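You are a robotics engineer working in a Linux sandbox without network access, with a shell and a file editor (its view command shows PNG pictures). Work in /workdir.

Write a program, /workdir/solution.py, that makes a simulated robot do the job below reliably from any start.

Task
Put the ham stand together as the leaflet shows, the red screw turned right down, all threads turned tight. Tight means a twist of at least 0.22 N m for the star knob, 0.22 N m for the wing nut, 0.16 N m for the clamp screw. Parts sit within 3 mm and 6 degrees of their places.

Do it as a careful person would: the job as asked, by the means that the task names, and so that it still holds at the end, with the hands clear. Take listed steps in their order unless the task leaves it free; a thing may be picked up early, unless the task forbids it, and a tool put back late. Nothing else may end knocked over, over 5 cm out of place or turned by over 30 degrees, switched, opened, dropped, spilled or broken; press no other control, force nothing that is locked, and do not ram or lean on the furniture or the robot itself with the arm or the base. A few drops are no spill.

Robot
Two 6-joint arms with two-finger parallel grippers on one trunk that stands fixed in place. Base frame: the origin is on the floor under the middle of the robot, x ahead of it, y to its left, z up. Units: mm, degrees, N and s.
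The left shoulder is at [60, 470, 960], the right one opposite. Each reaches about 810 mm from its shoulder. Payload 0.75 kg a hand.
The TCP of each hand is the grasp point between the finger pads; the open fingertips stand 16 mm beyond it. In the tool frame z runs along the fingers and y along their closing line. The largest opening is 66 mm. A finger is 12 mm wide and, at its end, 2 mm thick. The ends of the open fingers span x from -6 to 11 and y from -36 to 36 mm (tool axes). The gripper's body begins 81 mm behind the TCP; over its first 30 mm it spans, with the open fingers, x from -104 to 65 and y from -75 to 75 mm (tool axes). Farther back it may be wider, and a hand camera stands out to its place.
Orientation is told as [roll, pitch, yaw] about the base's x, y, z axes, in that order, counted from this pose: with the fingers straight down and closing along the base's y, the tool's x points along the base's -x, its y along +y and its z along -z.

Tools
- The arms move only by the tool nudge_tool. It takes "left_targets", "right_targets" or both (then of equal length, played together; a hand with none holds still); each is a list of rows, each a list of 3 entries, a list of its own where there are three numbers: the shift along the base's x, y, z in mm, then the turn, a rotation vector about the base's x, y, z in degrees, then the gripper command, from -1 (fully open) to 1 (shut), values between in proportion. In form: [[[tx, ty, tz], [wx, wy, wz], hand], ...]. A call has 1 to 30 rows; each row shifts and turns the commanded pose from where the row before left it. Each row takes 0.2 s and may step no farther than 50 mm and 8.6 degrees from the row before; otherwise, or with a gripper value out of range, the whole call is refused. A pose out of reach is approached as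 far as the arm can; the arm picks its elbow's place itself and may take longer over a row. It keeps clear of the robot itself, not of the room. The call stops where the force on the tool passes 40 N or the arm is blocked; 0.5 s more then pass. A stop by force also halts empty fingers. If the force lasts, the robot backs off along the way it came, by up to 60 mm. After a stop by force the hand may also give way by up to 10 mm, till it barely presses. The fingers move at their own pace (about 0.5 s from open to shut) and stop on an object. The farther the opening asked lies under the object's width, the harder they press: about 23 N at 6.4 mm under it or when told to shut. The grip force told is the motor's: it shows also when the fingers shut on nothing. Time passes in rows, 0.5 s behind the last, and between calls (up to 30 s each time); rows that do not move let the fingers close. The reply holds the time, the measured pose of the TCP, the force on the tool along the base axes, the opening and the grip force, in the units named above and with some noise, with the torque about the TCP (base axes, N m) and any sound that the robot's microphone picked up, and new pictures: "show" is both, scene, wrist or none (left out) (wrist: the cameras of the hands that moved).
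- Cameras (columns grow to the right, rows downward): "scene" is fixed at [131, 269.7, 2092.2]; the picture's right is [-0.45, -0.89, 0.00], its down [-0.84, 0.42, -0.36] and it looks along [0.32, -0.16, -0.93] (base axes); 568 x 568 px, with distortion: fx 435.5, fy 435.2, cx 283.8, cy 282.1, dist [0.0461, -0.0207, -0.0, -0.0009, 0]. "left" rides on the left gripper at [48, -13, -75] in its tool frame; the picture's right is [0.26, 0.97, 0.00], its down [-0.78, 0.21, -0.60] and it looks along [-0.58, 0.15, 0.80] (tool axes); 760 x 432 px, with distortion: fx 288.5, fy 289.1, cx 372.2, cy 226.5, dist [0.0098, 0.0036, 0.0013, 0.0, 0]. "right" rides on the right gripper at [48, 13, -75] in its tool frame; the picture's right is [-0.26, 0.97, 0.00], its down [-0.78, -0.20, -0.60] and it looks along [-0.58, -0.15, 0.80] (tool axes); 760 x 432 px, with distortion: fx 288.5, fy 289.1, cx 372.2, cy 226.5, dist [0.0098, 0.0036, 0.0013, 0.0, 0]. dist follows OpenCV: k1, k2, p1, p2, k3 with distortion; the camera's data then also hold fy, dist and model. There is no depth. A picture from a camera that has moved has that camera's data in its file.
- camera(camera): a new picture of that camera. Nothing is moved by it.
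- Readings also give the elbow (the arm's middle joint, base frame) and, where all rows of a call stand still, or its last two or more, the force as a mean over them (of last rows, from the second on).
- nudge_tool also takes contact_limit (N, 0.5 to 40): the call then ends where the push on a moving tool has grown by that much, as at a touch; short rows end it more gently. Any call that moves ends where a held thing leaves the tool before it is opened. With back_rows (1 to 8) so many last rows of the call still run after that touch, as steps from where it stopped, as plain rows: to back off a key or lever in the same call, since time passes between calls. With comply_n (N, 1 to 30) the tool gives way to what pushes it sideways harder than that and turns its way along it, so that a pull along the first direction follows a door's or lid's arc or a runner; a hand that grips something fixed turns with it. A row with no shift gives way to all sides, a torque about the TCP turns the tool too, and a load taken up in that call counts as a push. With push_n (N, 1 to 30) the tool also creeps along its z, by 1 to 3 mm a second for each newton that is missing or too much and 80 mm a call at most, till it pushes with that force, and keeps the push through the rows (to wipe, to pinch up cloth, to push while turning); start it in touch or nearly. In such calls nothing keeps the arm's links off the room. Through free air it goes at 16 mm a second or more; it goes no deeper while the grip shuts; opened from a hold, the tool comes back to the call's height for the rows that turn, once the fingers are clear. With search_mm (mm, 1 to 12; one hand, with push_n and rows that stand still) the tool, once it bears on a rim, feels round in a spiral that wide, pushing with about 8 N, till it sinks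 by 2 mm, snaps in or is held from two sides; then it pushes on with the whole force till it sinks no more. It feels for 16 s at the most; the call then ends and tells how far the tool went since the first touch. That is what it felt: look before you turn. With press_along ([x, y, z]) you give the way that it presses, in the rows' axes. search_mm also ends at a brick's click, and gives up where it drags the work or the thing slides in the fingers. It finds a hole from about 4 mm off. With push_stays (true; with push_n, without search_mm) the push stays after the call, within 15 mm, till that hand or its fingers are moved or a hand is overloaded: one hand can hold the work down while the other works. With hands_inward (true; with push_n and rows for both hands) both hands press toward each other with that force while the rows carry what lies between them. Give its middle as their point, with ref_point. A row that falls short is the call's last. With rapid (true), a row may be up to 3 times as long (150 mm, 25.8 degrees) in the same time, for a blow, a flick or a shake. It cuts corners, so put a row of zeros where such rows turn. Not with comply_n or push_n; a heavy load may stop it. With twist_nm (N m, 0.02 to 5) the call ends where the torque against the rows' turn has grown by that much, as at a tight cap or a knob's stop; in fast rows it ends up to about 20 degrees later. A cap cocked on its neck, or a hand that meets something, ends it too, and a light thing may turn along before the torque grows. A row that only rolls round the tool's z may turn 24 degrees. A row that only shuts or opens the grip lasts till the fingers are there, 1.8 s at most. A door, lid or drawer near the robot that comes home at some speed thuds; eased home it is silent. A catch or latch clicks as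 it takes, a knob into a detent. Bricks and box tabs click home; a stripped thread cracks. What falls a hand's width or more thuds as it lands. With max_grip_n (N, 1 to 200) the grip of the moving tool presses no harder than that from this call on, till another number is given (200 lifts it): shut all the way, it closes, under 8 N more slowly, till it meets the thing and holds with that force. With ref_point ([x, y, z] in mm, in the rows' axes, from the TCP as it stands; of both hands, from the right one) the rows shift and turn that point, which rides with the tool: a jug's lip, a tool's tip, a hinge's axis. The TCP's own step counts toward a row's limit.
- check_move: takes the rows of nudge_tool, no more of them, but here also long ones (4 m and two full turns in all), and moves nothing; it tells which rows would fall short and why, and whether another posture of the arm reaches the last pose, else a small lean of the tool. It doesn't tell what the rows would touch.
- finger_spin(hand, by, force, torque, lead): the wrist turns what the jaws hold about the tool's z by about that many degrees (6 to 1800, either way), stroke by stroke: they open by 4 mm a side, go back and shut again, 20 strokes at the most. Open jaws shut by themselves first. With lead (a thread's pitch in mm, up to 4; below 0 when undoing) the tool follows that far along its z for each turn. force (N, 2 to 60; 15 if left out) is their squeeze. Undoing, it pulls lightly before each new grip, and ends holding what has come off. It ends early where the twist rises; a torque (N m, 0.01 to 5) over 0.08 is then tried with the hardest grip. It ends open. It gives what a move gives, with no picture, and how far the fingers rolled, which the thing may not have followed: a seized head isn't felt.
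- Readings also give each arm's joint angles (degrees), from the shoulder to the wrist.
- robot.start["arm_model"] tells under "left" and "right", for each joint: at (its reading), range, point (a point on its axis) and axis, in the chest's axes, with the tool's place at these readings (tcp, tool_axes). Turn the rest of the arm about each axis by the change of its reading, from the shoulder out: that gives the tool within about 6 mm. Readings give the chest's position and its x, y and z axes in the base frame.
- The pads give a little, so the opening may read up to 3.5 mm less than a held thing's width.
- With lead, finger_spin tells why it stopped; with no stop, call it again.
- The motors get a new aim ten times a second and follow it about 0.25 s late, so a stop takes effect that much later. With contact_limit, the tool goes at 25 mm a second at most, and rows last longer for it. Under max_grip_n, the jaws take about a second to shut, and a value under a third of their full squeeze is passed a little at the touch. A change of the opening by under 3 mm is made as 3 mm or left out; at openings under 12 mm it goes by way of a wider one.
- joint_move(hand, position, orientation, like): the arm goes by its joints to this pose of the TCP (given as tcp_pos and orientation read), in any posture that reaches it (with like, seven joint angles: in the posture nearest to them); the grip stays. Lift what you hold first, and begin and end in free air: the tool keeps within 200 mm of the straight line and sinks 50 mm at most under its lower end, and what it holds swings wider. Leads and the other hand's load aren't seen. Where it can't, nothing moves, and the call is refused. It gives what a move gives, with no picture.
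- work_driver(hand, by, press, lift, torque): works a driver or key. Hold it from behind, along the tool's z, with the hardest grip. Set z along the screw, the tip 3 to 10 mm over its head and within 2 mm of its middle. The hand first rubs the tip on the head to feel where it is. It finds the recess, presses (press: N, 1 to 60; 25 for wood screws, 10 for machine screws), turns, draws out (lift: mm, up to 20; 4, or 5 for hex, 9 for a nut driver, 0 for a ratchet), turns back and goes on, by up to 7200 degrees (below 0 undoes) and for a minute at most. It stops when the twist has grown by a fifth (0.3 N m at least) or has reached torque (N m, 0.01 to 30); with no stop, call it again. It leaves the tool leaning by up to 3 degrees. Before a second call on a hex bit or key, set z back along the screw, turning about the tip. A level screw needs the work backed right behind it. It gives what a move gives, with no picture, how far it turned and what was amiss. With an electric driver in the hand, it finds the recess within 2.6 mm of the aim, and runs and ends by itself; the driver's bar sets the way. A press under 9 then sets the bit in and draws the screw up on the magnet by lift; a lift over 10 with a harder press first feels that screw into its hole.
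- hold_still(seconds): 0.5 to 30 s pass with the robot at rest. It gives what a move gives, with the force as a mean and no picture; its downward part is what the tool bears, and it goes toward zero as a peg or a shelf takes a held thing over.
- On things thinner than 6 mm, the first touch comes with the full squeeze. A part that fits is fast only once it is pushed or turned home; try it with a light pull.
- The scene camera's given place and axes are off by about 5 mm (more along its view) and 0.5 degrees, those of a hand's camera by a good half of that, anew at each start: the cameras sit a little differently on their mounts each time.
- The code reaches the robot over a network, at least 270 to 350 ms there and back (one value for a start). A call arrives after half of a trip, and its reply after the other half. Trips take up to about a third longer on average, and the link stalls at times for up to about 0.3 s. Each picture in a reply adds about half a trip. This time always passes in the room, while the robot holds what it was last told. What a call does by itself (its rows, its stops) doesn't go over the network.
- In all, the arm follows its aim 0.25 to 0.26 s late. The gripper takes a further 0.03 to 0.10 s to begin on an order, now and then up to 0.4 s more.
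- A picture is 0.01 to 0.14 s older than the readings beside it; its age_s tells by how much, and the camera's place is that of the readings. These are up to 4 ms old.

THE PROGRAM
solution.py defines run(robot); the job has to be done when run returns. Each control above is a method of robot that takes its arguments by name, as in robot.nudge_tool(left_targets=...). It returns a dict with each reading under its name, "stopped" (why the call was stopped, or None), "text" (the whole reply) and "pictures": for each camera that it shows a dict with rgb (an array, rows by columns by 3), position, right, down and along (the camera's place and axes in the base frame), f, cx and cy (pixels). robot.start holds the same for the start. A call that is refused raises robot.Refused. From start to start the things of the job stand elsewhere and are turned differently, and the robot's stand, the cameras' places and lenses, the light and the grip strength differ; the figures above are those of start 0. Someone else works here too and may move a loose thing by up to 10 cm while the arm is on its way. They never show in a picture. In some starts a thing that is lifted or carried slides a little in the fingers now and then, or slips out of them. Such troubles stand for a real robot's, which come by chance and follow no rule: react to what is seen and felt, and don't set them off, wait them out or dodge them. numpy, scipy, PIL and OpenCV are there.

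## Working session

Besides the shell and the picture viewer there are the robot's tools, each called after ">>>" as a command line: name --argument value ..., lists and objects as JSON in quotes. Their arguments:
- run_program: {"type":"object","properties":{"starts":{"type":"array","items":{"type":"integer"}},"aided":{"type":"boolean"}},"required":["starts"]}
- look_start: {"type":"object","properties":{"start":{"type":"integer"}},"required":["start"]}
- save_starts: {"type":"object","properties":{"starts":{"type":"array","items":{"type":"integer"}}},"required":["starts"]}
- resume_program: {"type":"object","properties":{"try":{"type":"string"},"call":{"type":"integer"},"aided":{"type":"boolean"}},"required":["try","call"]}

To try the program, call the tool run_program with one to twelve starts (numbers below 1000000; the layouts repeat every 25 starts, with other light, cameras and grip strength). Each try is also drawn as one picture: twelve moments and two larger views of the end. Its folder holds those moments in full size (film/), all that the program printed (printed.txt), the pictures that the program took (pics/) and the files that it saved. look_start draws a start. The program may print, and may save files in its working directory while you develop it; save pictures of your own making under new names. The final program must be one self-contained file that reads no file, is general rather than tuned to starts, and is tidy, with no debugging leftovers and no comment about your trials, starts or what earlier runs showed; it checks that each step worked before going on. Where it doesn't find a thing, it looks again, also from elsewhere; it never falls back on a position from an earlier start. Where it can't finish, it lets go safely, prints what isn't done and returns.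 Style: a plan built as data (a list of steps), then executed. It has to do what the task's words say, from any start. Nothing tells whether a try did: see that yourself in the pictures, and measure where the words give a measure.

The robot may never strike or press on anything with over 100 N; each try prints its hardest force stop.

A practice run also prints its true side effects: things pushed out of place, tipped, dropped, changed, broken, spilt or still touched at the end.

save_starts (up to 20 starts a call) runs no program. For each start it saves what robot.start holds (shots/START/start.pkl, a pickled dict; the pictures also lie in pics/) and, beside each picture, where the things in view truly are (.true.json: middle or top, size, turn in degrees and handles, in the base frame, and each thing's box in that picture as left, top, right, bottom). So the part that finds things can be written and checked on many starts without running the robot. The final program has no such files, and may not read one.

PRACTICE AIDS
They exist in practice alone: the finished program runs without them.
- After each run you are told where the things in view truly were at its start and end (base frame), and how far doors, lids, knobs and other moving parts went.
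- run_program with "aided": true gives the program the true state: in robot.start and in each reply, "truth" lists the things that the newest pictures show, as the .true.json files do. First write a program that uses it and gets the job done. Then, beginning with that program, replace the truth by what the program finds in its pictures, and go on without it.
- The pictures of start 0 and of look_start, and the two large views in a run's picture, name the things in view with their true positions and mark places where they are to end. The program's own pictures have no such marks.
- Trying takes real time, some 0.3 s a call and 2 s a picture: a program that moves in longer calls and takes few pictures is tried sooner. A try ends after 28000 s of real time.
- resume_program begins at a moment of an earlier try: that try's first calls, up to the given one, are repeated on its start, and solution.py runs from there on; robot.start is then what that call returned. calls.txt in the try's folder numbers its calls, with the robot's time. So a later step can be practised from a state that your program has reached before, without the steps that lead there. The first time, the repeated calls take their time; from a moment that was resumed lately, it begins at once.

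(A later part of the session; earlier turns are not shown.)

```bash
cd /workdir && cp -r src src_027 && cat dev_log.py dev_run.py && sed -n 1,60p dev.py && grep -n "def edge" -A28 src/40_camera.py
```

```text
import pickle,time,json,os
np.set_printoptions(suppress=True,linewidth=200,precision=2)
class Spy:
    """records what the robot is told and answers"""
    def __init__(s,robot): s._r=robot; s.start=robot.start; s.Refused=robot.Refused; s.log=[]; s.last=robot.start; s.n=0
    def __getattr__(s,name):
        def f(**k):
            r=getattr(s._r,name)(**k); s.last=r; s.n+=1
            odd=[a for a in r if 'reach' in a]
            if r.get('stopped') or odd: print('   !',s.n,r.get('stopped'),odd)
            s.log.append((name,k,{a:b for a,b in r.items() if a not in('pictures','text')})); return r
        return f
def layout_of(start):
    """board centre in the base frame, from the aided truth"""
    for s in range(25):
        T=json.load(open(f'/workdir/shots/{s}/pics/000_scene.true.json'))['things']
        if sum(any(norm(np.subtract(t['centre'],u['centre']))<3 for u in start['truth']) for t in T)>9: return s,np.r_[np.array(json.load(open('/workdir/boards.json'))[str(s)])+[2,-2],900]
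KIND={'column foot ring':'ring','turned column':'column','spacer sleeve':'sleeve','steady pin':'pin','notched yoke':'yoke','clamp bar':'bar','cradle foot':'foot','ham cradle':'cradle','drip dish':'dish','star knob':'knob','wing nut':'nut','clamp screw':'screw'}

import glob,traceback,sys,copy,resource
cv2.setNumThreads(1)
START=int(''.join(c for c in os.getcwd().split('start')[-1].split('_')[0] if c.isdigit()) or 0); SPY=JOB=None; SHOTS=[]; TRUTH={}; CUR=[None]; LEFT=[[]]
WB=np.r_[np.array({"0": [521.0, 5.0], "1": [471.0, 5.0], "2": [421.0, 105.0], "3": [471.0, 55.0], "4": [421.0, -45.0], "5": [421.0, 105.0], "6": [421.0, 105.0], "7": [571.0, 55.0], "8": [471.0, 5.0], "9": [421.0, 5.0], "10": [471.0, 105.0], "11": [371.0, 105.0], "12": [471.0, 5.0], "13": [521.0, -45.0], "14": [421.0, 105.0], "15": [421.0, 105.0], "16": [521.0, -45.0], "17": [421.0, 55.0], "18": [471.0, 5.0], "19": [371.0, 205.0], "20": [421.0, 55.0], "21": [521.0, 5.0], "22": [521.0, 55.0], "23": [471.0, 5.0], "24": [421.0, 105.0]}[str(START%25)])+[2,-5],900]
LOG=open('log.txt','w')
def log(*a):
    for f in [LOG]+[sys.stdout]*(a[0] in('FAILED','   !')): print('[%d %.0f]'%(SPY.n,SPY.clock),*[('%.2f'%x if isinstance(x,float) else x) for x in a],flush=True,file=f)
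def pv(T): return '(%.1f %.1f %.1f|%.0f %.0f %.0f)'%(*T[:3,3],*turn_vector(T))
def terr(p):
    C=[t for t in SPY.truth if KIND.get(t['name'])==p.kind]
    if not C: return ''
    t=min(C,key=lambda t:norm(t['centre']-WB-p.centre)); return 'truth%+.1f%+.1f%+.1f tilt %d/%.0f'%(*(t['centre']-WB-p.centre),t['tilt'],angle(p.pose[:3,2],EZ))
class Spy:
    def __init__(s,robot): s._r=robot; s.start=robot.start; s.Refused=robot.Refused; s.log=[]; s.n=0; s.clock=robot.start.get('clock',0); s.truth=[]; s.limit=1e9
    def __getattr__(s,name):
        def f(**k):
            if s.clock>s.limit and name=='camera': s.limit=1e9; raise GiveUp('DEV time cap')
            r=getattr(s._r,name)(**k); s.n+=1; s.clock=r.get('clock',s.clock)
            if name=='camera': s.truth=r.get('truth',[])
            odd={a:r[a] for a in r if 'reach' in a or 'sound' in a or 'hear' in a}
            if r.get('stopped') and 'twist_nm' not in k or odd: log('   !',r.get('stopped'),odd,sys._getframe(3).f_code.co_name,sys._getframe(4).f_code.co_name)
            s.log.append((s.n,name,k,{a:b for a,b in r.items() if a not in('pictures','truth')})); return r
        return f
def spy(cls,name):
    def deco(g):
        f=getattr(cls,name); setattr(cls,name,lambda s,*a,**k:g(f,s,*a,**k))
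    return deco
@spy(Arm,'look')
def _(f,a,*w):
    v=LASTVIEW[0]=f(a,*w); fr=sys._getframe(2); tag='<'.join(x.name for x in traceback.extract_stack()[::-1] if x.name not in('_','<lambda>'))[:70]; v.no=len(SHOTS)
    cv2.imwrite('v%03d.jpg'%v.no,v.rgb[...,::-1],[cv2.IMWRITE_JPEG_QUALITY,96]); h=JOB.held
    SHOTS.append(dict(no=v.no,n=SPY.n,tag=tag,step=CUR[0],side=a.side,joints=v.joints,opening=v.opening,pose=v.pose,mount=a.mount,pic=dict(f=v.focus[0],fy=v.focus[1],cx=v.centre[0],cy=v.centre[1],dist=v.dist),truth=SPY.truth,
        parts=[(p.kind,p.pose,p.seated,id(p)) for p in JOB.parts],held=h and (id(h.part),h.hold,dict(h.pinch.__dict__)),board=JOB.board,scenery=JOB.scenery,fits=[]))
    return v
@spy(Bench,'spot')
def _(f,s,kinds,views):
    for v in views: SHOTS[v.no].update(pose=v.pose,mount=v.arm.mount)
    n=len(s.parts); f(s,kinds,views); SPY.truth=[t for v in views for t in SHOTS[v.no]['truth']]
    bad=[(p.kind,p.centre.round(),terr(p)) for p in s.parts[n:] if min([norm(t['centre']-WB-p.centre) for t in SPY.truth if KIND.get(t['name'])==p.kind]+[99])>4 or len(kinds)==1]
    if len(kinds)>1 or s.parts[n:]: log('spot',len(views),'views; odd',bad if SPY.truth else [(p.kind,p.centre.round()) for p in s.parts[n:] if len(kinds)==1],'missing',[k for k in KIT if s.missing(k)])
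LASTFIT=[None]
_judge=judge
def judge(*a,**k): r=_judge(*a,**k); LASTFIT[0]=r[0]; return r
def lf(): return '%.2f/%.2f'%(LASTFIT[0].share,LASTFIT[0].overlap) if LASTFIT[0] else ''
@spy(Bench,'locate')
def _(f,s,p,views):
    old=p.pose; ok=False
    try: f(s,p,views); ok=True
    finally:
        if views: SHOTS[views[-1].no]['fits'].append((p.kind,p.pose,ok)); log('  locate v%d'%views[-1].no,ok,'moved %.1f'%displacement(p.kind,old,p.pose),lf(),terr(p))
@spy(Job,'confirm')
def _(f,s,step):
    p=step.part; r=f(s,step); log('  confirm v%d'%(len(SHOTS)-1),r,lf(),pv(inverse(s.seat(step))@LASTFIT[0].pose),terr(p)); return r
@spy(Job,'approach')
def _(f,s,p,*a):
    k=f(s,p,*a); log('  pick',k.arm.side,'at',p.centre.round(),'cost %.1f'%k.cost,'pinch',[i for i,x in enumerate(PINCHES[p.kind]) if x is k.grasp.pinch][0],'tilt %.0f'%angle(k.tool[:3,2],-EZ),'hold',pv(k.grasp.hold)); return k
@spy(Held,'check')
def _(f,h,*a):
    old=h.hold; n=len(SHOTS)
    try: return f(h,*a)
    finally:
        n=len(SHOTS)-1; SHOTS[n]['fits'].append((h.part.kind,h.part.pose,'held')); d=inverse(h.hold)@old
        log('  hold v%d'%n,'open %.1f/%.1f'%(h.arm.opening,h.pinch.width),'shift(tool)',(apply(inverse(h.hold),h.part.shape.middle)-apply(inverse(old),h.part.shape.middle)).round(1),turn_vector(d).round(0),lf(),terr(h.part))
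LASTVIEW=[None]
@spy(Job,'fit_seat')
def _(f,s,*a): b=s.arms[0].base; f(s,*a); log('  board',s.board[:3,3].round(1),'REBASED '+pv(s.arms[0].base@inverse(b)) if b is not s.arms[0].base else '','yaw %.2f'%turn_vector(s.board)[2],*([pv(step_for(a[0].host).part.pose)] if step_for(a[0].host) else []))
@spy(Held,'lift')
def _(f,s,p):
    a=s.arm.tool[:3,3]; f(s,p); d=s.arm.tool[:3,3]-a
    if norm(d[:2])>6: log('  lifted',d.round())
@spy(Bench,'search')
def _(f,s,k,*a): n=len(SHOTS); log('  search',k,s.last_seen.get(k)); f(s,k,*a); log('  searched',k,len(SHOTS)-n,'views; missing',s.missing(k))
@spy(Held,'touch_down')
def _(f,s,d): log('  put down',pv(d.pose),'fall',d.fall,'cost %.1f'%d.cost); f(s,d)
@spy(Held,'enter')
def _(f,s,step,seat,*a):
    n=SPY.n; r=f(s,step,seat,*a); log('  enter',r,'calls',SPY.n-n,'tilt %.0f'%angle(s.arm.tool[:3,2],-EZ),'off',pv(inverse(shifted(seat,step.depth*EZ))@s.pose),'F',s.arm.force); return r
@spy(Job,'let_go')
def _(f,s,*a,**k): log('  let go at',pv(s.held.pose),'F',s.held.arm.force); return f(s,*a,**k)
@spy(Thread,'tighten')
def _(f,s): checkpoint([CUR[0]]+LEFT[0]); f(s)
@spy(Thread,'plan')
def _(f,s): f(s); log('  turning',s.arm.side,'tilt',angle(s.holds[::4,:3,2],-EZ).round(),'slant',(90-angle(s.holds[::4,:3,1],EZ)).round(),'elbow',s.arm.solve(s.tools)[::4,2].round(),'span',SWING*(len(s.holds)-1),'h %.1f to %.1f'%(s.height,s.lowest))
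def tinfo(s,T):
    return (apply(inverse(s.holds[s.at]),(0,0,GRIPS[s.part.kind][0]))@T[:3,:3].T+T[:3,3]-s.level(s.height)[:3,3]-GRIPS[s.part.kind][0]*EZ).round(1)
@spy(Thread,'rush')
def _(f,s,path):
    T=s.arm.tool; r=f(s,path); x=SPY.log[-1][3]; a=s.arm
    if not r or s.twist>.17 or abs(tinfo(s,T)).max()>3 or abs(tinfo(s,a.tool)).max()>4 or s.part.kind=='nut': log('  rush',s.at,'to %.0f'%s.turned,r,'open',a.opening,'M %.2f'%s.twist,'F',a.force,tinfo(s,T),tinfo(s,a.tool),(x['stopped'] or '')[0:7],(x['stopped'] or '')[22:40])
    return r
@spy(Thread,'lean_on')
def _(f,s,path):
    n=len(SPY.log); t=s.turned; r=f(s,path); a=s.arm; z=a.tool[:3,2]
    log('  lean',s.at,'%.0f to %.0f'%(t,s.turned),'M',' '.join('%.0f'%(100*l[3][a.side+'_wrist_torque'][2]) for l in SPY.log[n:]),'open',SPY.log[n][3][a.side+'_opening'],a.opening,'F',a.force,tinfo(s,a.tool)); return r
@spy(Job,'follow_board')
def _(f,s,*a):
    b=s.arms[0].base; n=len(SHOTS); f(s,*a)
    if len(SHOTS)>n: log('   !','board checked from afar',pv(s.arms[0].base@inverse(b)))
@spy(Thread,'work')
def _(f,s):
    g=s.close_in
    def c():
        r=g()
        if not r: log('  blocked',s.at,(s.arm.tool-s.tools[s.at])[:3,3].round(1))
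        return r
    s.close_in=c
    try: return f(s)
    finally: del s.close_in
@spy(Held,'lower')
def _(f,s,st,d):
    n=len(SPY.log); r=f(s,st,d); log('  lower',r,'fall',d.fall,'z',' '.join('%.0f'%(l[3][s.arm.side+'_tcp_pos'][2]-900) for l in SPY.log[n:] if l[1]=='nudge_tool')); return r
@spy(Thread,'watch')
def _(f,s,v):
    h,y=s.height,s.yaw
    try: f(s,v)
    finally: p=s.part; SHOTS[-1]['fits'].append((p.kind,p.pose,'thread')); log('  thread v%d'%SHOTS[-1]['no'],'z %.1f->%.1f'%(h,s.height),'yaw %.0f->%.0f'%(wrap(y),wrap(s.yaw)),lf(),terr(p))
_print=print
def print(*a,**k):
    if 'file' in k: return _print(*a,**k)
    log('   !',*a)
def save():
    pickle.dump(dict(shots=SHOTS,log=SPY.log,WB=WB),open('rec.pkl','wb'))
def checkpoint(left):
    JOB.arms[0].send([],wait=True); st=dict(JOB.__dict__); st['arms']=[{k:v for k,v in a.__dict__.items() if k!='robot'} for a in JOB.arms]; st['busy']=JOB.busy and JOB.busy.side; st['parts']=[dict(p.__dict__) for p in JOB.parts]; st['steps']=[JOB.parts.index(q.part) if q.part in JOB.parts else None for q in PLAN]; st.pop('held',0); st['looked_after']=[]; st.pop('robot',0)
    pickle.dump((st,left,SPY.n),open('ck_%.1f.pkl'%SPY.clock,'wb')); save(); log('CHECKPOINT next',left[:1],'cpu %.0f mem %d'%(time.process_time(),resource.getrusage(0).ru_maxrss/1000))
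def run(robot):
    global SPY,JOB
    SPY=Spy(robot); JOB=job=Job(SPY) if not SPY.clock else Job.__new__(Job); left=list(STEPS(START))
    try:
        if SPY.clock>0:
            ck=min(glob.glob('/workdir/runs/*_start%d*/ck_*.pkl'%START),key=lambda f:(round(abs(float(f.split('ck_')[1][:-4])-SPY.clock),1),-os.path.getmtime(f))); st,old,SPY.n=pickle.load(open(ck,'rb')); log('resume',ck)
            job.arms=[Arm.__new__(Arm) for _ in 'lr']
            for a,d in zip(job.arms,st.pop('arms')): a.__dict__.update(d); a.robot=SPY
            job.__dict__.update(st); job.busy=next((a for a in job.arms if a.side==st['busy']),None); job.parts=[Part(**d) for d in st['parts']]; [setattr(q,'part',job.parts[i]) for q,i in zip(PLAN,st['steps']) if i is not None]; left=[k for k in left if old and k>=old[0]]
        else: job.survey(); checkpoint(left)
        while left:
            CUR[0]=k=left.pop(0); LEFT[0]=left; step=PLAN[int(k)]; log('STEP',k,step.name); SPY.limit=SPY.clock+CAP
            try: job.do(step)
            except Exception as e:
                log('FAILED',repr(e),'' if isinstance(e,(Trouble,GiveUp)) else traceback.format_exc(),[x.name for x in traceback.extract_tb(e.__traceback__) if x.name not in('_','<lambda>')])
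                job.stand_down()
                if not GO_ON: break
            checkpoint(left)
        job.stand_down()
    finally: save()
import glob,sys
for f in sorted(glob.glob('/workdir/src/*.py'))+['/workdir/dev_log.py']: exec(compile(open(f).read(),f,'exec'))
class Fake:
    def __init__(s,start): s.start=start
def loadrun(run):
    D=pickle.load(open(f'/workdir/runs/{run}/data.pkl','rb')); arms={h:Arm(Fake(D['start']),h) for h in SHOULDERS}; V=[]
    for a in arms.values(): a.base=shifted(a.base,-D['W'])
    for s in D['shots']:
        p=dict(s['pic'],rgb=cv2.imread(f'/workdir/runs/{run}/'+s['file'])[...,::-1].copy())
        if s['side']=='scene': v=View(p,arms['left'],arms['left'].joints,0); v.arm=None
        else: a=arms[s['side']]; a.opening=s['opening']; v=View(p,a,s['joints'],a.opening)
        v.shot=s; V.append(v)
    return D,arms,V
def sheet(ims,cols,k=1,name='view/a.png'):
    ims=[cv2.resize(i,None,fx=k,fy=k,interpolation=cv2.INTER_AREA if k<1 else cv2.INTER_CUBIC) for i in ims]
    while len(ims)%cols: ims.append(np.zeros_like(ims[0]))
    cv2.imwrite('/workdir/'+name,np.vstack([np.hstack(ims[i:i+cols]) for i in range(0,len(ims),cols)])[...,::-1])
def loadcal(run):
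    D,arms,V=loadrun(run); out,P=pickle.load(open(f'/workdir/runs/{run}/cal.pkl','rb'))
    for h,a in arms.items(): a.base,a.offsets,a.mount,a.X=out[h]
    for v,p in zip(V,P): v.pose=p
    return D,arms,V
def rect(v,o,u,w,W,H,k=4,gain=1.2,grid=10):
    a,b=np.meshgrid((np.arange(int(W*k))+.5)/k-W/2,H/2-(np.arange(int(H*k))+.5)/k)
    uv=v.project(np.array(o)+a[...,None]*np.array(u)+b[...,None]*np.array(w)).astype('f')
    im=cv2.remap(v.rgb,uv[...,0],uv[...,1],cv2.INTER_CUBIC); im=(255*np.clip(im/255*gain,0,1)**.8).astype(np.uint8); ov=im.copy()
    for t in range(-900,901,grid) if grid else []:
        X_=int((t+W/2)*k); Y_=int((H/2-t)*k); col=(255,0,0) if t==0 else (0,255,255)
        cv2.line(ov,(X_,0),(X_,im.shape[0]),col,1); cv2.line(ov,(0,Y_),(im.shape[1],Y_),col,1)
    return cv2.addWeighted(im,.75,ov,.25,0)
def grad_border(view,kind,uv,n,is_rim,rg):
    rg=round(float(np.median(rg))*4)/4
    if not hasattr(view,'soft'): view.soft=cv2.GaussianBlur(np.sqrt(view.rgb.astype('f')/255),(0,0),.7)
    d=np.arange(-rg-1,rg+1.01,.25); Q=uv[:,None]+n[:,None]*d[:,None]; tt=np.c_[-n[:,1],n[:,0]][:,None]
    prof=np.mean([cv2.remap(view.soft,(Q+tt*k)[...,0].astype('f'),(Q+tt*k)[...,1].astype('f'),cv2.INTER_CUBIC) for k in (-1.5,0,1.5)],0)
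    g=np.linalg.norm(prof[:,4:]-prof[:,:-4],axis=2); d=d[2:-2]; j=(g*np.exp(-.5*(d/rg)**2)).argmax(1); r=np.arange(len(j))
    for _ in range(4): j=np.clip(j,1,len(d)-2); j=j+np.stack([g[r,j-1],g[r,j],g[r,j+1]]).argmax(0)-1
    return d[j],np.minimum(g[r,j]/.05,1)*(j>0)*(j<len(d)-1)
def draw(v,items,centre=None,sz=(100,100),k=3,gain=1.3):
    c=v.project(np.array(centre,float)) if centre is not None else np.array(sz)/2
    M=np.array([[k,0,(sz[0]/2-c[0])*k],[0,k,(sz[1]/2-c[1])*k]])
    im=cv2.warpAffine(np.clip(v.rgb*gain,0,255).astype(np.uint8),M,(int(sz[0]*k),int(sz[1]*k)),flags=cv2.INTER_CUBIC)
    for sh,T in items:
        o=outline(sh,T,v)
        for u,h in zip(o[1]*k+M[:,2],o[4]): cv2.circle(im,(int(u[0]*8),int(u[1]*8)),7,(255,0,255) if h else (0,255,0),-1,cv2.LINE_AA,3)
    return im
RUNS=sorted(f.split('/')[-2] for f in glob.glob('/workdir/runs/01[0-2]*/data.pkl'))
def loadal(run):
    D,arms,V=loadrun(run); out,P=pickle.load(open(f'/workdir/runs/{run}/cal2.pkl','rb')); D['W']=D['W']+[0,-3,0]
    for h,a in arms.items(): a.base,a.offsets,a.mount,a.X=out[h]
    for v,p in zip(V,P): v.pose=p
    return D,arms,V
def truth_poses(t,W):
    sh=PARTS[KIND[t['name']]]; c=np.array(t['centre'])-W; sz=np.array(t['size']); H=t['foot_top_z'][1]-t['foot_top_z'][0]
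    if t['tilt']==0: Rs=[turn([0,0,t['yaw']])]
    else:
        a=np.radians(np.arange(0,360,1.)); tl=np.radians(t['tilt']); up=np.c_[np.sin(tl)*np.cos(a),np.sin(tl)*np.sin(a),np.cos(tl)+0*a]
        Rs=[]; ok=abs(abs(up)@sz-H); good=np.nonzero(ok<max(1.2,ok.min()+.3))[0]; keep=[]
        for i in sorted(good,key=lambda i:ok[i]):
            if all(angle(up[i],up[j])>5 for j in keep): keep.append(i)
101:    def edge(self, label, pixels, normals, is_rim, reach):
102-        """The same for the clearest edge in the picture itself, whatever its label."""
103-        steps = np.outer(reach, np.linspace(-2, 2, 33))
104-
105-        def colours(across, along):
106-            lines = (pixels + along * normals[:, ::-1] * (1, -1))[:, None] + normals[:, None] * (steps + across)[..., None]
107-            return np.float32(cv2.remap(self.soft, np.float32(lines), None, cv2.INTER_LINEAR))
108-
109-        contrast = norm(np.mean([colours(0.8, along) - colours(-0.8, along) for along in (-3, -1.5, 0, 1.5, 3)], axis=0), axis=-1)
110-        peaks = (contrast >= np.roll(contrast, 1, 1)) & (contrast >= np.roll(contrast, -1, 1)) & (abs(steps) < 1.8 * reach[:, None])
111-        clarity = peaks * contrast ** 2 / (contrast ** 2 + 3 * np.median(contrast, axis=1, keepdims=True) ** 2 + 36)
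112-        best = np.arange(len(steps)), (clarity * np.exp(-0.5 * (steps / reach[:, None]) ** 2)).argmax(1)
113-        return steps[best], clarity[best]
114-
115-    def silhouette(self, local, margin):
116-        """The polygon of pixels round a convex piece in the camera's frame."""
117-        grown = local[:, None] + margin * box((-1, 1), (-1, 1), (0,))
118-        return cv2.convexHull(self.pixels(grown.reshape(-1, 3)).round().astype(np.int32))
119-
120-    def blind(self, margin):
121-        """The pixels that the hand's own fingers may cover."""
122-        mask = np.zeros(self.size[::-1], np.uint8)
123-        for piece in fingers(self.opening):
124-            cv2.fillConvexPoly(mask, self.silhouette(apply(inverse(self.arm.mount), piece), margin), 1)
125-        return mask
126-
127-
128-def feature_tracks(views):
129-    """Spots that three or more views share: for each sighting its view, its spot and its flat position."""
```

```bash
cd /workdir && grep -E "enter|fit_seat|seat " runs/027_start321/printed.txt | head -60 | cut -c1-200
```

```text
(no output)
```

```bash
cd /workdir && grep -n "def shot" -A14 dev.py; grep -n "def rec" -A4 dev.py; grep -E "STEP|enter|board|hold v" runs/027_start321/log.txt | sed -n 1,110p | cut -c1-150
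```

```text
67:def shot(run,R,n):
68-    d=R['shots'][n]; v=View(dict(d['pic'],rgb=cv2.imread(f'/workdir/runs/{run}/v%03d.jpg'%n)[...,::-1].copy()),Mount(d),d['joints'],d['opening']); v.pose=d['pose']; v.shot=d; v.tool=v.pose@inverse(d['mount']); return v
23:def rect(v,o,u,w,W,H,k=4,gain=1.2,grid=10):
24-    a,b=np.meshgrid((np.arange(int(W*k))+.5)/k-W/2,H/2-(np.arange(int(H*k))+.5)/k)
25-    uv=v.project(np.array(o)+a[...,None]*np.array(u)+b[...,None]*np.array(w)).astype('f')
26-    im=cv2.remap(v.rgb,uv[...,0],uv[...,1],cv2.INTER_CUBIC); im=(255*np.clip(im/255*gain,0,1)**.8).astype(np.uint8); ov=im.copy()
27-    for t in range(-900,901,grid) if grid else []:
--
63:def rec(run): return pickle.load(open(glob.glob(f'/workdir/runs/{run}/rec.pkl')[0],'rb'))
64-class Mount:
65-    def __init__(s,d): s.mount=d['mount']; s.side=d['side']; s.opening=d['opening']
66-    def place(s,j): return np.eye(4)
67-def shot(run,R,n):
[80 201] STEP 0 cradle foot on the studs
[90 222]    ! board checked from afar (2.3 3.3 -0.1|0 -0 0)
[90 222]   board [ 0.4 -0.1 -0.5]  yaw -0.25
[105 254]   hold v43 open 23.8/24.0 shift(tool) [0.  0.6 0.8] [-0.  0.  1.] 0.93/0.79 
[107 261]   hold v44 open 23.8/24.0 shift(tool) [ 0.1  0.1 -0. ] [ 0. -0. -0.] 0.94/0.84 
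[107 261]   board [ 0.7 -0.4  0.2]  yaw -0.47
[129 295]   enter False calls 22 tilt 42 off (-2.3 1.6 1.4|2 2 0) F [ 4.3  1.  10. ]
[132 297]   hold v45 open 23.8/24.0 shift(tool) [-0.5  0.1 -0.2] [-0. -2.  0.] 0.92/0.84 
[134 300]   hold v46 open 23.8/24.0 shift(tool) [ 0.  -0.2 -0. ] [ 0.  0. -0.] 0.93/0.88 
[134 300]   board [ 0.7 -0.3  0.2]  yaw -0.44
[150 328]   enter False calls 16 tilt 42 off (-1.8 2.9 -3.6|-0 0 0) F [ 8.3  4.5 -1. ]
[153 330]   hold v47 open 23.8/24.0 shift(tool) [-0.5  0.2 -0.4] [0. 1. 0.] 0.94/0.90 
[155 333]   hold v48 open 23.8/24.0 shift(tool) [-0.  -0.   0.2] [-0. -0.  0.] 0.94/0.87 
[155 333]   board [ 0.6 -0.3  0.2]  yaw -0.45
[177 368]   enter False calls 22 tilt 42 off (-1.1 0.7 2.4|0 1 0) F [ 4.8  2.8 10.1]
[180 370]   hold v49 open 23.8/24.0 shift(tool) [-0.4  0.4  0.3] [ 0. -2. -1.] 0.94/0.89 
[182 375]   hold v50 open 23.8/24.0 shift(tool) [ 0.2 -0.1  0.3] [ 0.  0. -0.] 0.92/0.84 
[218 434]   hold v57 open 23.5/24.0 shift(tool) [ 0.7  1.  -1. ] [-0.  1.  1.] 0.88/0.92 
[220 438]   hold v58 open 23.5/24.0 shift(tool) [ 0.5 -0.1 -1.6] [-0. -0. -0.] 0.89/0.94 
[220 438]   board [ 0.3 -0.4 -0.5]  yaw -0.27
[225 447]   enter True calls 5 tilt 30 off (-0.0 -1.0 -4.5|1 1 0) F [0.1 1.1 0.2]
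[229 453]   hold v59 open 23.5/24.0 shift(tool) [-0.2  0.7  0.4] [-0. -1.  0.] 0.84/0.94 
[237 467]   board [-2.4 -0.5 -0.9]  yaw 0.19
[238 469] STEP 1 far wing nut
[242 475]   board [-1.8  1.5 -0.2]  yaw 0.31
[255 514]   hold v66 open 9.6/10.0 shift(tool) [0.7 1.4 1.3] [-0.  0.  2.] 0.70/0.83 
[257 521]   hold v67 open 9.6/10.0 shift(tool) [0.1 0.  0.1] [ 0. -0. -0.] 0.79/0.81 
[291 594]   hold v72 open 14.8/16.0 shift(tool) [ 3.7  1.7 -5.1] [-2. -6.  1.] 0.79/0.69 
[294 607]   hold v73 open 14.8/16.0 shift(tool) [ 0.1 -0.2  0. ] [ 0. -0. -0.] 0.72/0.71 
[317 644]   hold v76 open 14.8/16.0 shift(tool) [-1.2  0.5 -0.6] [ 0.  0. -0.] 0.79/0.76 
[320 655]   hold v77 open 14.8/16.0 shift(tool) [ 0.6  1.  -0.4] [-1. -0. -1.] 0.66/0.81 
[320 655]   board [-0.2  1.8 -0.4]  yaw -0.29
[330 670]   enter True calls 10 tilt 14 off (0.4 2.6 -6.2|-0 -1 -0) F [-5.7 -4.9  2.9]
[332 671]   hold v78 open 14.8/16.0 shift(tool) [-0.2 -0.6 -0.2] [-0.  0.  0.] 0.68/0.82 
[340 685]   board [-1.2 -1.5 -0.8]  yaw 0.11
[510 1065]   board [-1.6  0.9 -0.5]  yaw 0.25
[511 1067] STEP 2 near wing nut
[515 1073]   board [-0.6  2.8 -0.2]  yaw 0.23
[521 1089]   board [ 1.5 -0.3  0.1]  yaw -0.14
[542 1125]   hold v104 open 9.6/10.0 shift(tool) [ 0.5  0.9 -2.6] [ 0. -5.  2.] 0.78/0.76 
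[545 1136]   hold v105 open 9.6/10.0 shift(tool) [-0.5  0.  -0.2] [-0.  0. -0.] 0.80/0.82 
[569 1186]   hold v109 open 14.8/16.0 shift(tool) [-0.1  1.  -3. ] [-1.  5. -2.] 0.81/0.81 
[571 1193]   hold v110 open 14.8/16.0 shift(tool) [0.1 0.3 0.1] [ 0. -0. -0.] 0.73/0.70 
[571 1193]   board [ 0.3 -0.8 -0.4]  yaw 0.18
[580 1205]   enter True calls 9 tilt 11 off (0.5 -1.0 -2.8|1 1 1) F [-1.7  0.3  8.9]
[582 1207]   hold v111 open 14.8/16.0 shift(tool) [ 0.1 -0.2  0. ] [-0.  0. -0.] 0.64/0.76 
[590 1220]   board [-1.3 -0.5 -0.3]  yaw 0.17
[718 1554]    ! board checked from afar (0.7 -2.4 -1.2|-0 0 0)
[718 1554]   board [-1.5 -0.   0.1]  yaw -0.28
[719 1557] STEP 3 cradle in its foot
[729 1575]    ! board checked from afar (1.3 4.5 2.2|0 0 -0)
[729 1575]   board [-0.3  0.4 -0.9]  yaw -0.04 (-0.8 -143.6 31.7|-0 0 -0)
[746 1602]   hold v140 open 37.4/38.0 shift(tool) [1.7 0.  1.2] [ 1.  1. -0.] 0.67/0.60 
[748 1607]   hold v141 open 37.4/38.0 shift(tool) [-2.2 -0.6  7.5] [ 2.  3. -1.] 0.80/0.64 
[750 1610]   hold v142 open 37.4/38.0 shift(tool) [-0.2  0.2 -0. ] [ 0. -0.  0.] 0.80/0.61 
[750 1610]   board [ 0.2  1.9 -1.9]  yaw 0.08 (-1.1 -141.3 30.1|0 0 0)
[771 1643]   enter False calls 21 tilt 49 off (-0.1 -1.8 2.5|0 -1 -1) F [0.9 1.8 7.5]
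[774 1646]   hold v143 open 37.4/38.0 shift(tool) [-0.1 -0.3 -0.1] [-0.  2.  0.] 0.80/0.64 
[776 1648]   hold v144 open 37.4/38.0 shift(tool) [0.2 0.  0.1] [ 0. -0. -0.] 0.77/0.63 
[776 1648]   board [ 0.2  2.  -1.9]  yaw 0.09 (-1.2 -141.2 30.1|0 0 0)
[798 1683]   enter False calls 22 tilt 50 off (-0.8 -1.0 2.8|1 0 -1) F [1.7 0.2 6.9]
[801 1685]   hold v145 open 37.4/38.0 shift(tool) [ 0.1  0.3 -2. ] [ 0. -0.  1.] 0.77/0.65 
[803 1688]   hold v146 open 37.4/38.0 shift(tool) [0.6 0.  0.3] [-0.  0. -0.] 0.76/0.66 
[803 1688]   board [ 0.1  2.1 -2. ]  yaw 0.10 (-1.1 -141.1 30.1|0 0 0)
[820 1717]   enter False calls 17 tilt 49 off (-0.9 -0.2 2.8|1 0 -1) F [1.8 1.9 8.1]
[823 1720]   hold v147 open 37.4/38.0 shift(tool) [-1.  -0.1  1.2] [1. 3. 0.] 0.80/0.66 
[825 1724]   hold v148 open 37.4/38.0 shift(tool) [ 0.6 -0.1  0.3] [ 0. -0.  0.] 0.78/0.39 
[846 1762]   hold v151 open 37.1/38.0 shift(tool) [ 0.6  0.7 -0.6] [0. 1. 1.] 0.85/0.79 
[848 1766]   hold v152 open 37.1/38.0 shift(tool) [-0.5 -0.2  0.2] [-1.  0. -0.] 0.91/0.82 
[848 1766]   board [1.8 0.3 0.1]  yaw -0.11 (-0.7 -145.1 32.8|-0 0 -0)
[867 1796]   enter False calls 19 tilt 44 off (1.0 1.0 0.6|-0 0 -0) F [3.7 2.6 6.2]
[870 1799]   hold v153 open 37.1/38.0 shift(tool) [ 0.5  1.  -1.2] [-0. -1. -0.] 0.87/0.79 
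[872 1802]   hold v154 open 37.1/38.0 shift(tool) [-0.  -0.1  0. ] [-0. -1. -0.] 0.87/0.78 
[872 1802]   board [1.8 0.3 0.1]  yaw -0.18 (-0.7 -145.1 32.8|-0 0 -1)
[889 1831]   enter False calls 17 tilt 45 off (1.6 0.3 1.8|-1 -0 -1) F [1.9 2.4 6.9]
[892 1834]   hold v155 open 37.1/38.0 shift(tool) [ 0.3  0.3 -0.1] [0. 0. 0.] 0.89/0.82 
[894 1837]   hold v156 open 37.1/38.0 shift(tool) [-0.2 -0.2 -0. ] [-0. -0. -0.] 0.87/0.84 
[894 1837]   board [1.8 0.2 0.1]  yaw -0.18 (-0.7 -145.1 32.8|-0 0 -1)
[906 1855]   enter True calls 12 tilt 45 off (0.6 -3.4 -3.8|-1 -0 0) F [5.2 3.  3. ]
[910 1861]   hold v157 open 37.1/38.0 shift(tool) [0.2 0.1 0.2] [-0.  0.  0.] 0.90/0.87 
[924 1894]    ! board checked from afar (-2.1 -4.1 -1.0|-0 0 -0)
[924 1894]   board [-0.4 -0.8 -0.7]  yaw 0.06 (-1.1 -143.8 32.3|0 0 -0)
[925 1898] STEP 4 drip dish in the recess
[931 1917]   board [ 1.4  1.4 -0.5]  yaw -0.24
[951 1954]   hold v167 open 2.0/2.0 shift(tool) [-0.1  0.1 -0.2] [-0. -0. -0.] 0.85/0.84 
[953 1960]   hold v168 open 2.0/2.0 shift(tool) [0.8 0.3 0.3] [-1.  1. -0.] 0.83/0.91 
[953 1960]   board [ 1.2  0.3 -0.6]  yaw -0.25
[966 1982]   enter True calls 13 tilt 36 off (1.6 -2.3 -6.7|-2 -0 0) F [-0.3  2.   4.4]
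[968 1984]   hold v169 open 2.0/2.0 shift(tool) [-0.8 -0.1 -0.3] [0. 0. 1.] 0.71/0.93 
[977 2009]   board [ 0.9  1.2 -0.1]  yaw -0.10
[978 2010] STEP 5 far steady pin
[991 2041]    ! board checked from afar (2.7 -2.9 0.7|0 -0 1)
[991 2041]   board [0. 0. 0.]  yaw 0.00
[1015 2085]   hold v180 open 10.4/12.0 shift(tool) [ 1.4  0.9 -2.1] [-2.  5.  2.] 0.80/0.82 
[1017 2092]   hold v181 open 10.4/12.0 shift(tool) [-0.1  0.3  0.1] [ 0. -0. -0.] 0.74/0.89 
[1017 2092]   board [-0.5 -3.9 -0.4]  yaw 0.42
[1037 2124]   enter False calls 20 tilt 48 off (-5.1 -0.1 -2.0|1 1 -1) F [3.1 5.4 9.8]
[1040 2127]   hold v182 open 10.7/12.0 shift(tool) [-2.1 -0.4  1.7] [ 1. -5. -1.] 0.71/0.85 
[1042 2130]   hold v183 open 10.7/12.0 shift(tool) [ 0.7 -0.   0.4] [-0.  0.  0.] 0.73/0.85 
[1042 2130]   board [-0.2 -4.  -0.4]  yaw 0.24
[1064 2165]   enter False calls 22 tilt 44 off (-4.6 1.5 -3.2|1 1 -1) F [3.2 3.5 5.7]
[1067 2168]   hold v184 open 10.7/12.0 shift(tool) [-1.7 -0.2  0.6] [-1. -5.  1.] 0.73/0.85 
[1069 2171]   hold v185 open 10.7/12.0 shift(tool) [ 0.5 -0.2  0.2] [ 0.  1. -0.] 0.81/0.89 
[1069 2171]   board [0. 0. 0.]  yaw 0.00
[1079 2186]   enter True calls 10 tilt 41 off (1.5 0.4 -3.6|0 -0 0) F [-0.5 -0.5  4.8]
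[1084 2194]   hold v186 open 10.7/12.0 shift(tool) [ 0.5  0.1 -4.2] [ 0. 10. -0.] 0.68/0.87 
[1087 2198]   hold v187 open 10.7/12.0 shift(tool) [0.1 0.2 0. ] [-0.  0.  0.] 0.77/0.87 
[1090 2210]   hold v188 open 10.7/12.0 shift(tool) [-1.1  0.7  0.8] [-0.  2.  0.] 0.46/0.84 
[1119 2257]   hold v192 open 10.7/12.0 shift(tool) [2.6 0.9 2.9] [ 1. -0. -0.] 0.64/0.84 
[1121 2264]   hold v193 open 10.7/12.0 shift(tool) [ 0.2 -0.2  0. ] [-0.  0.  0.] 0.74/0.87 
```

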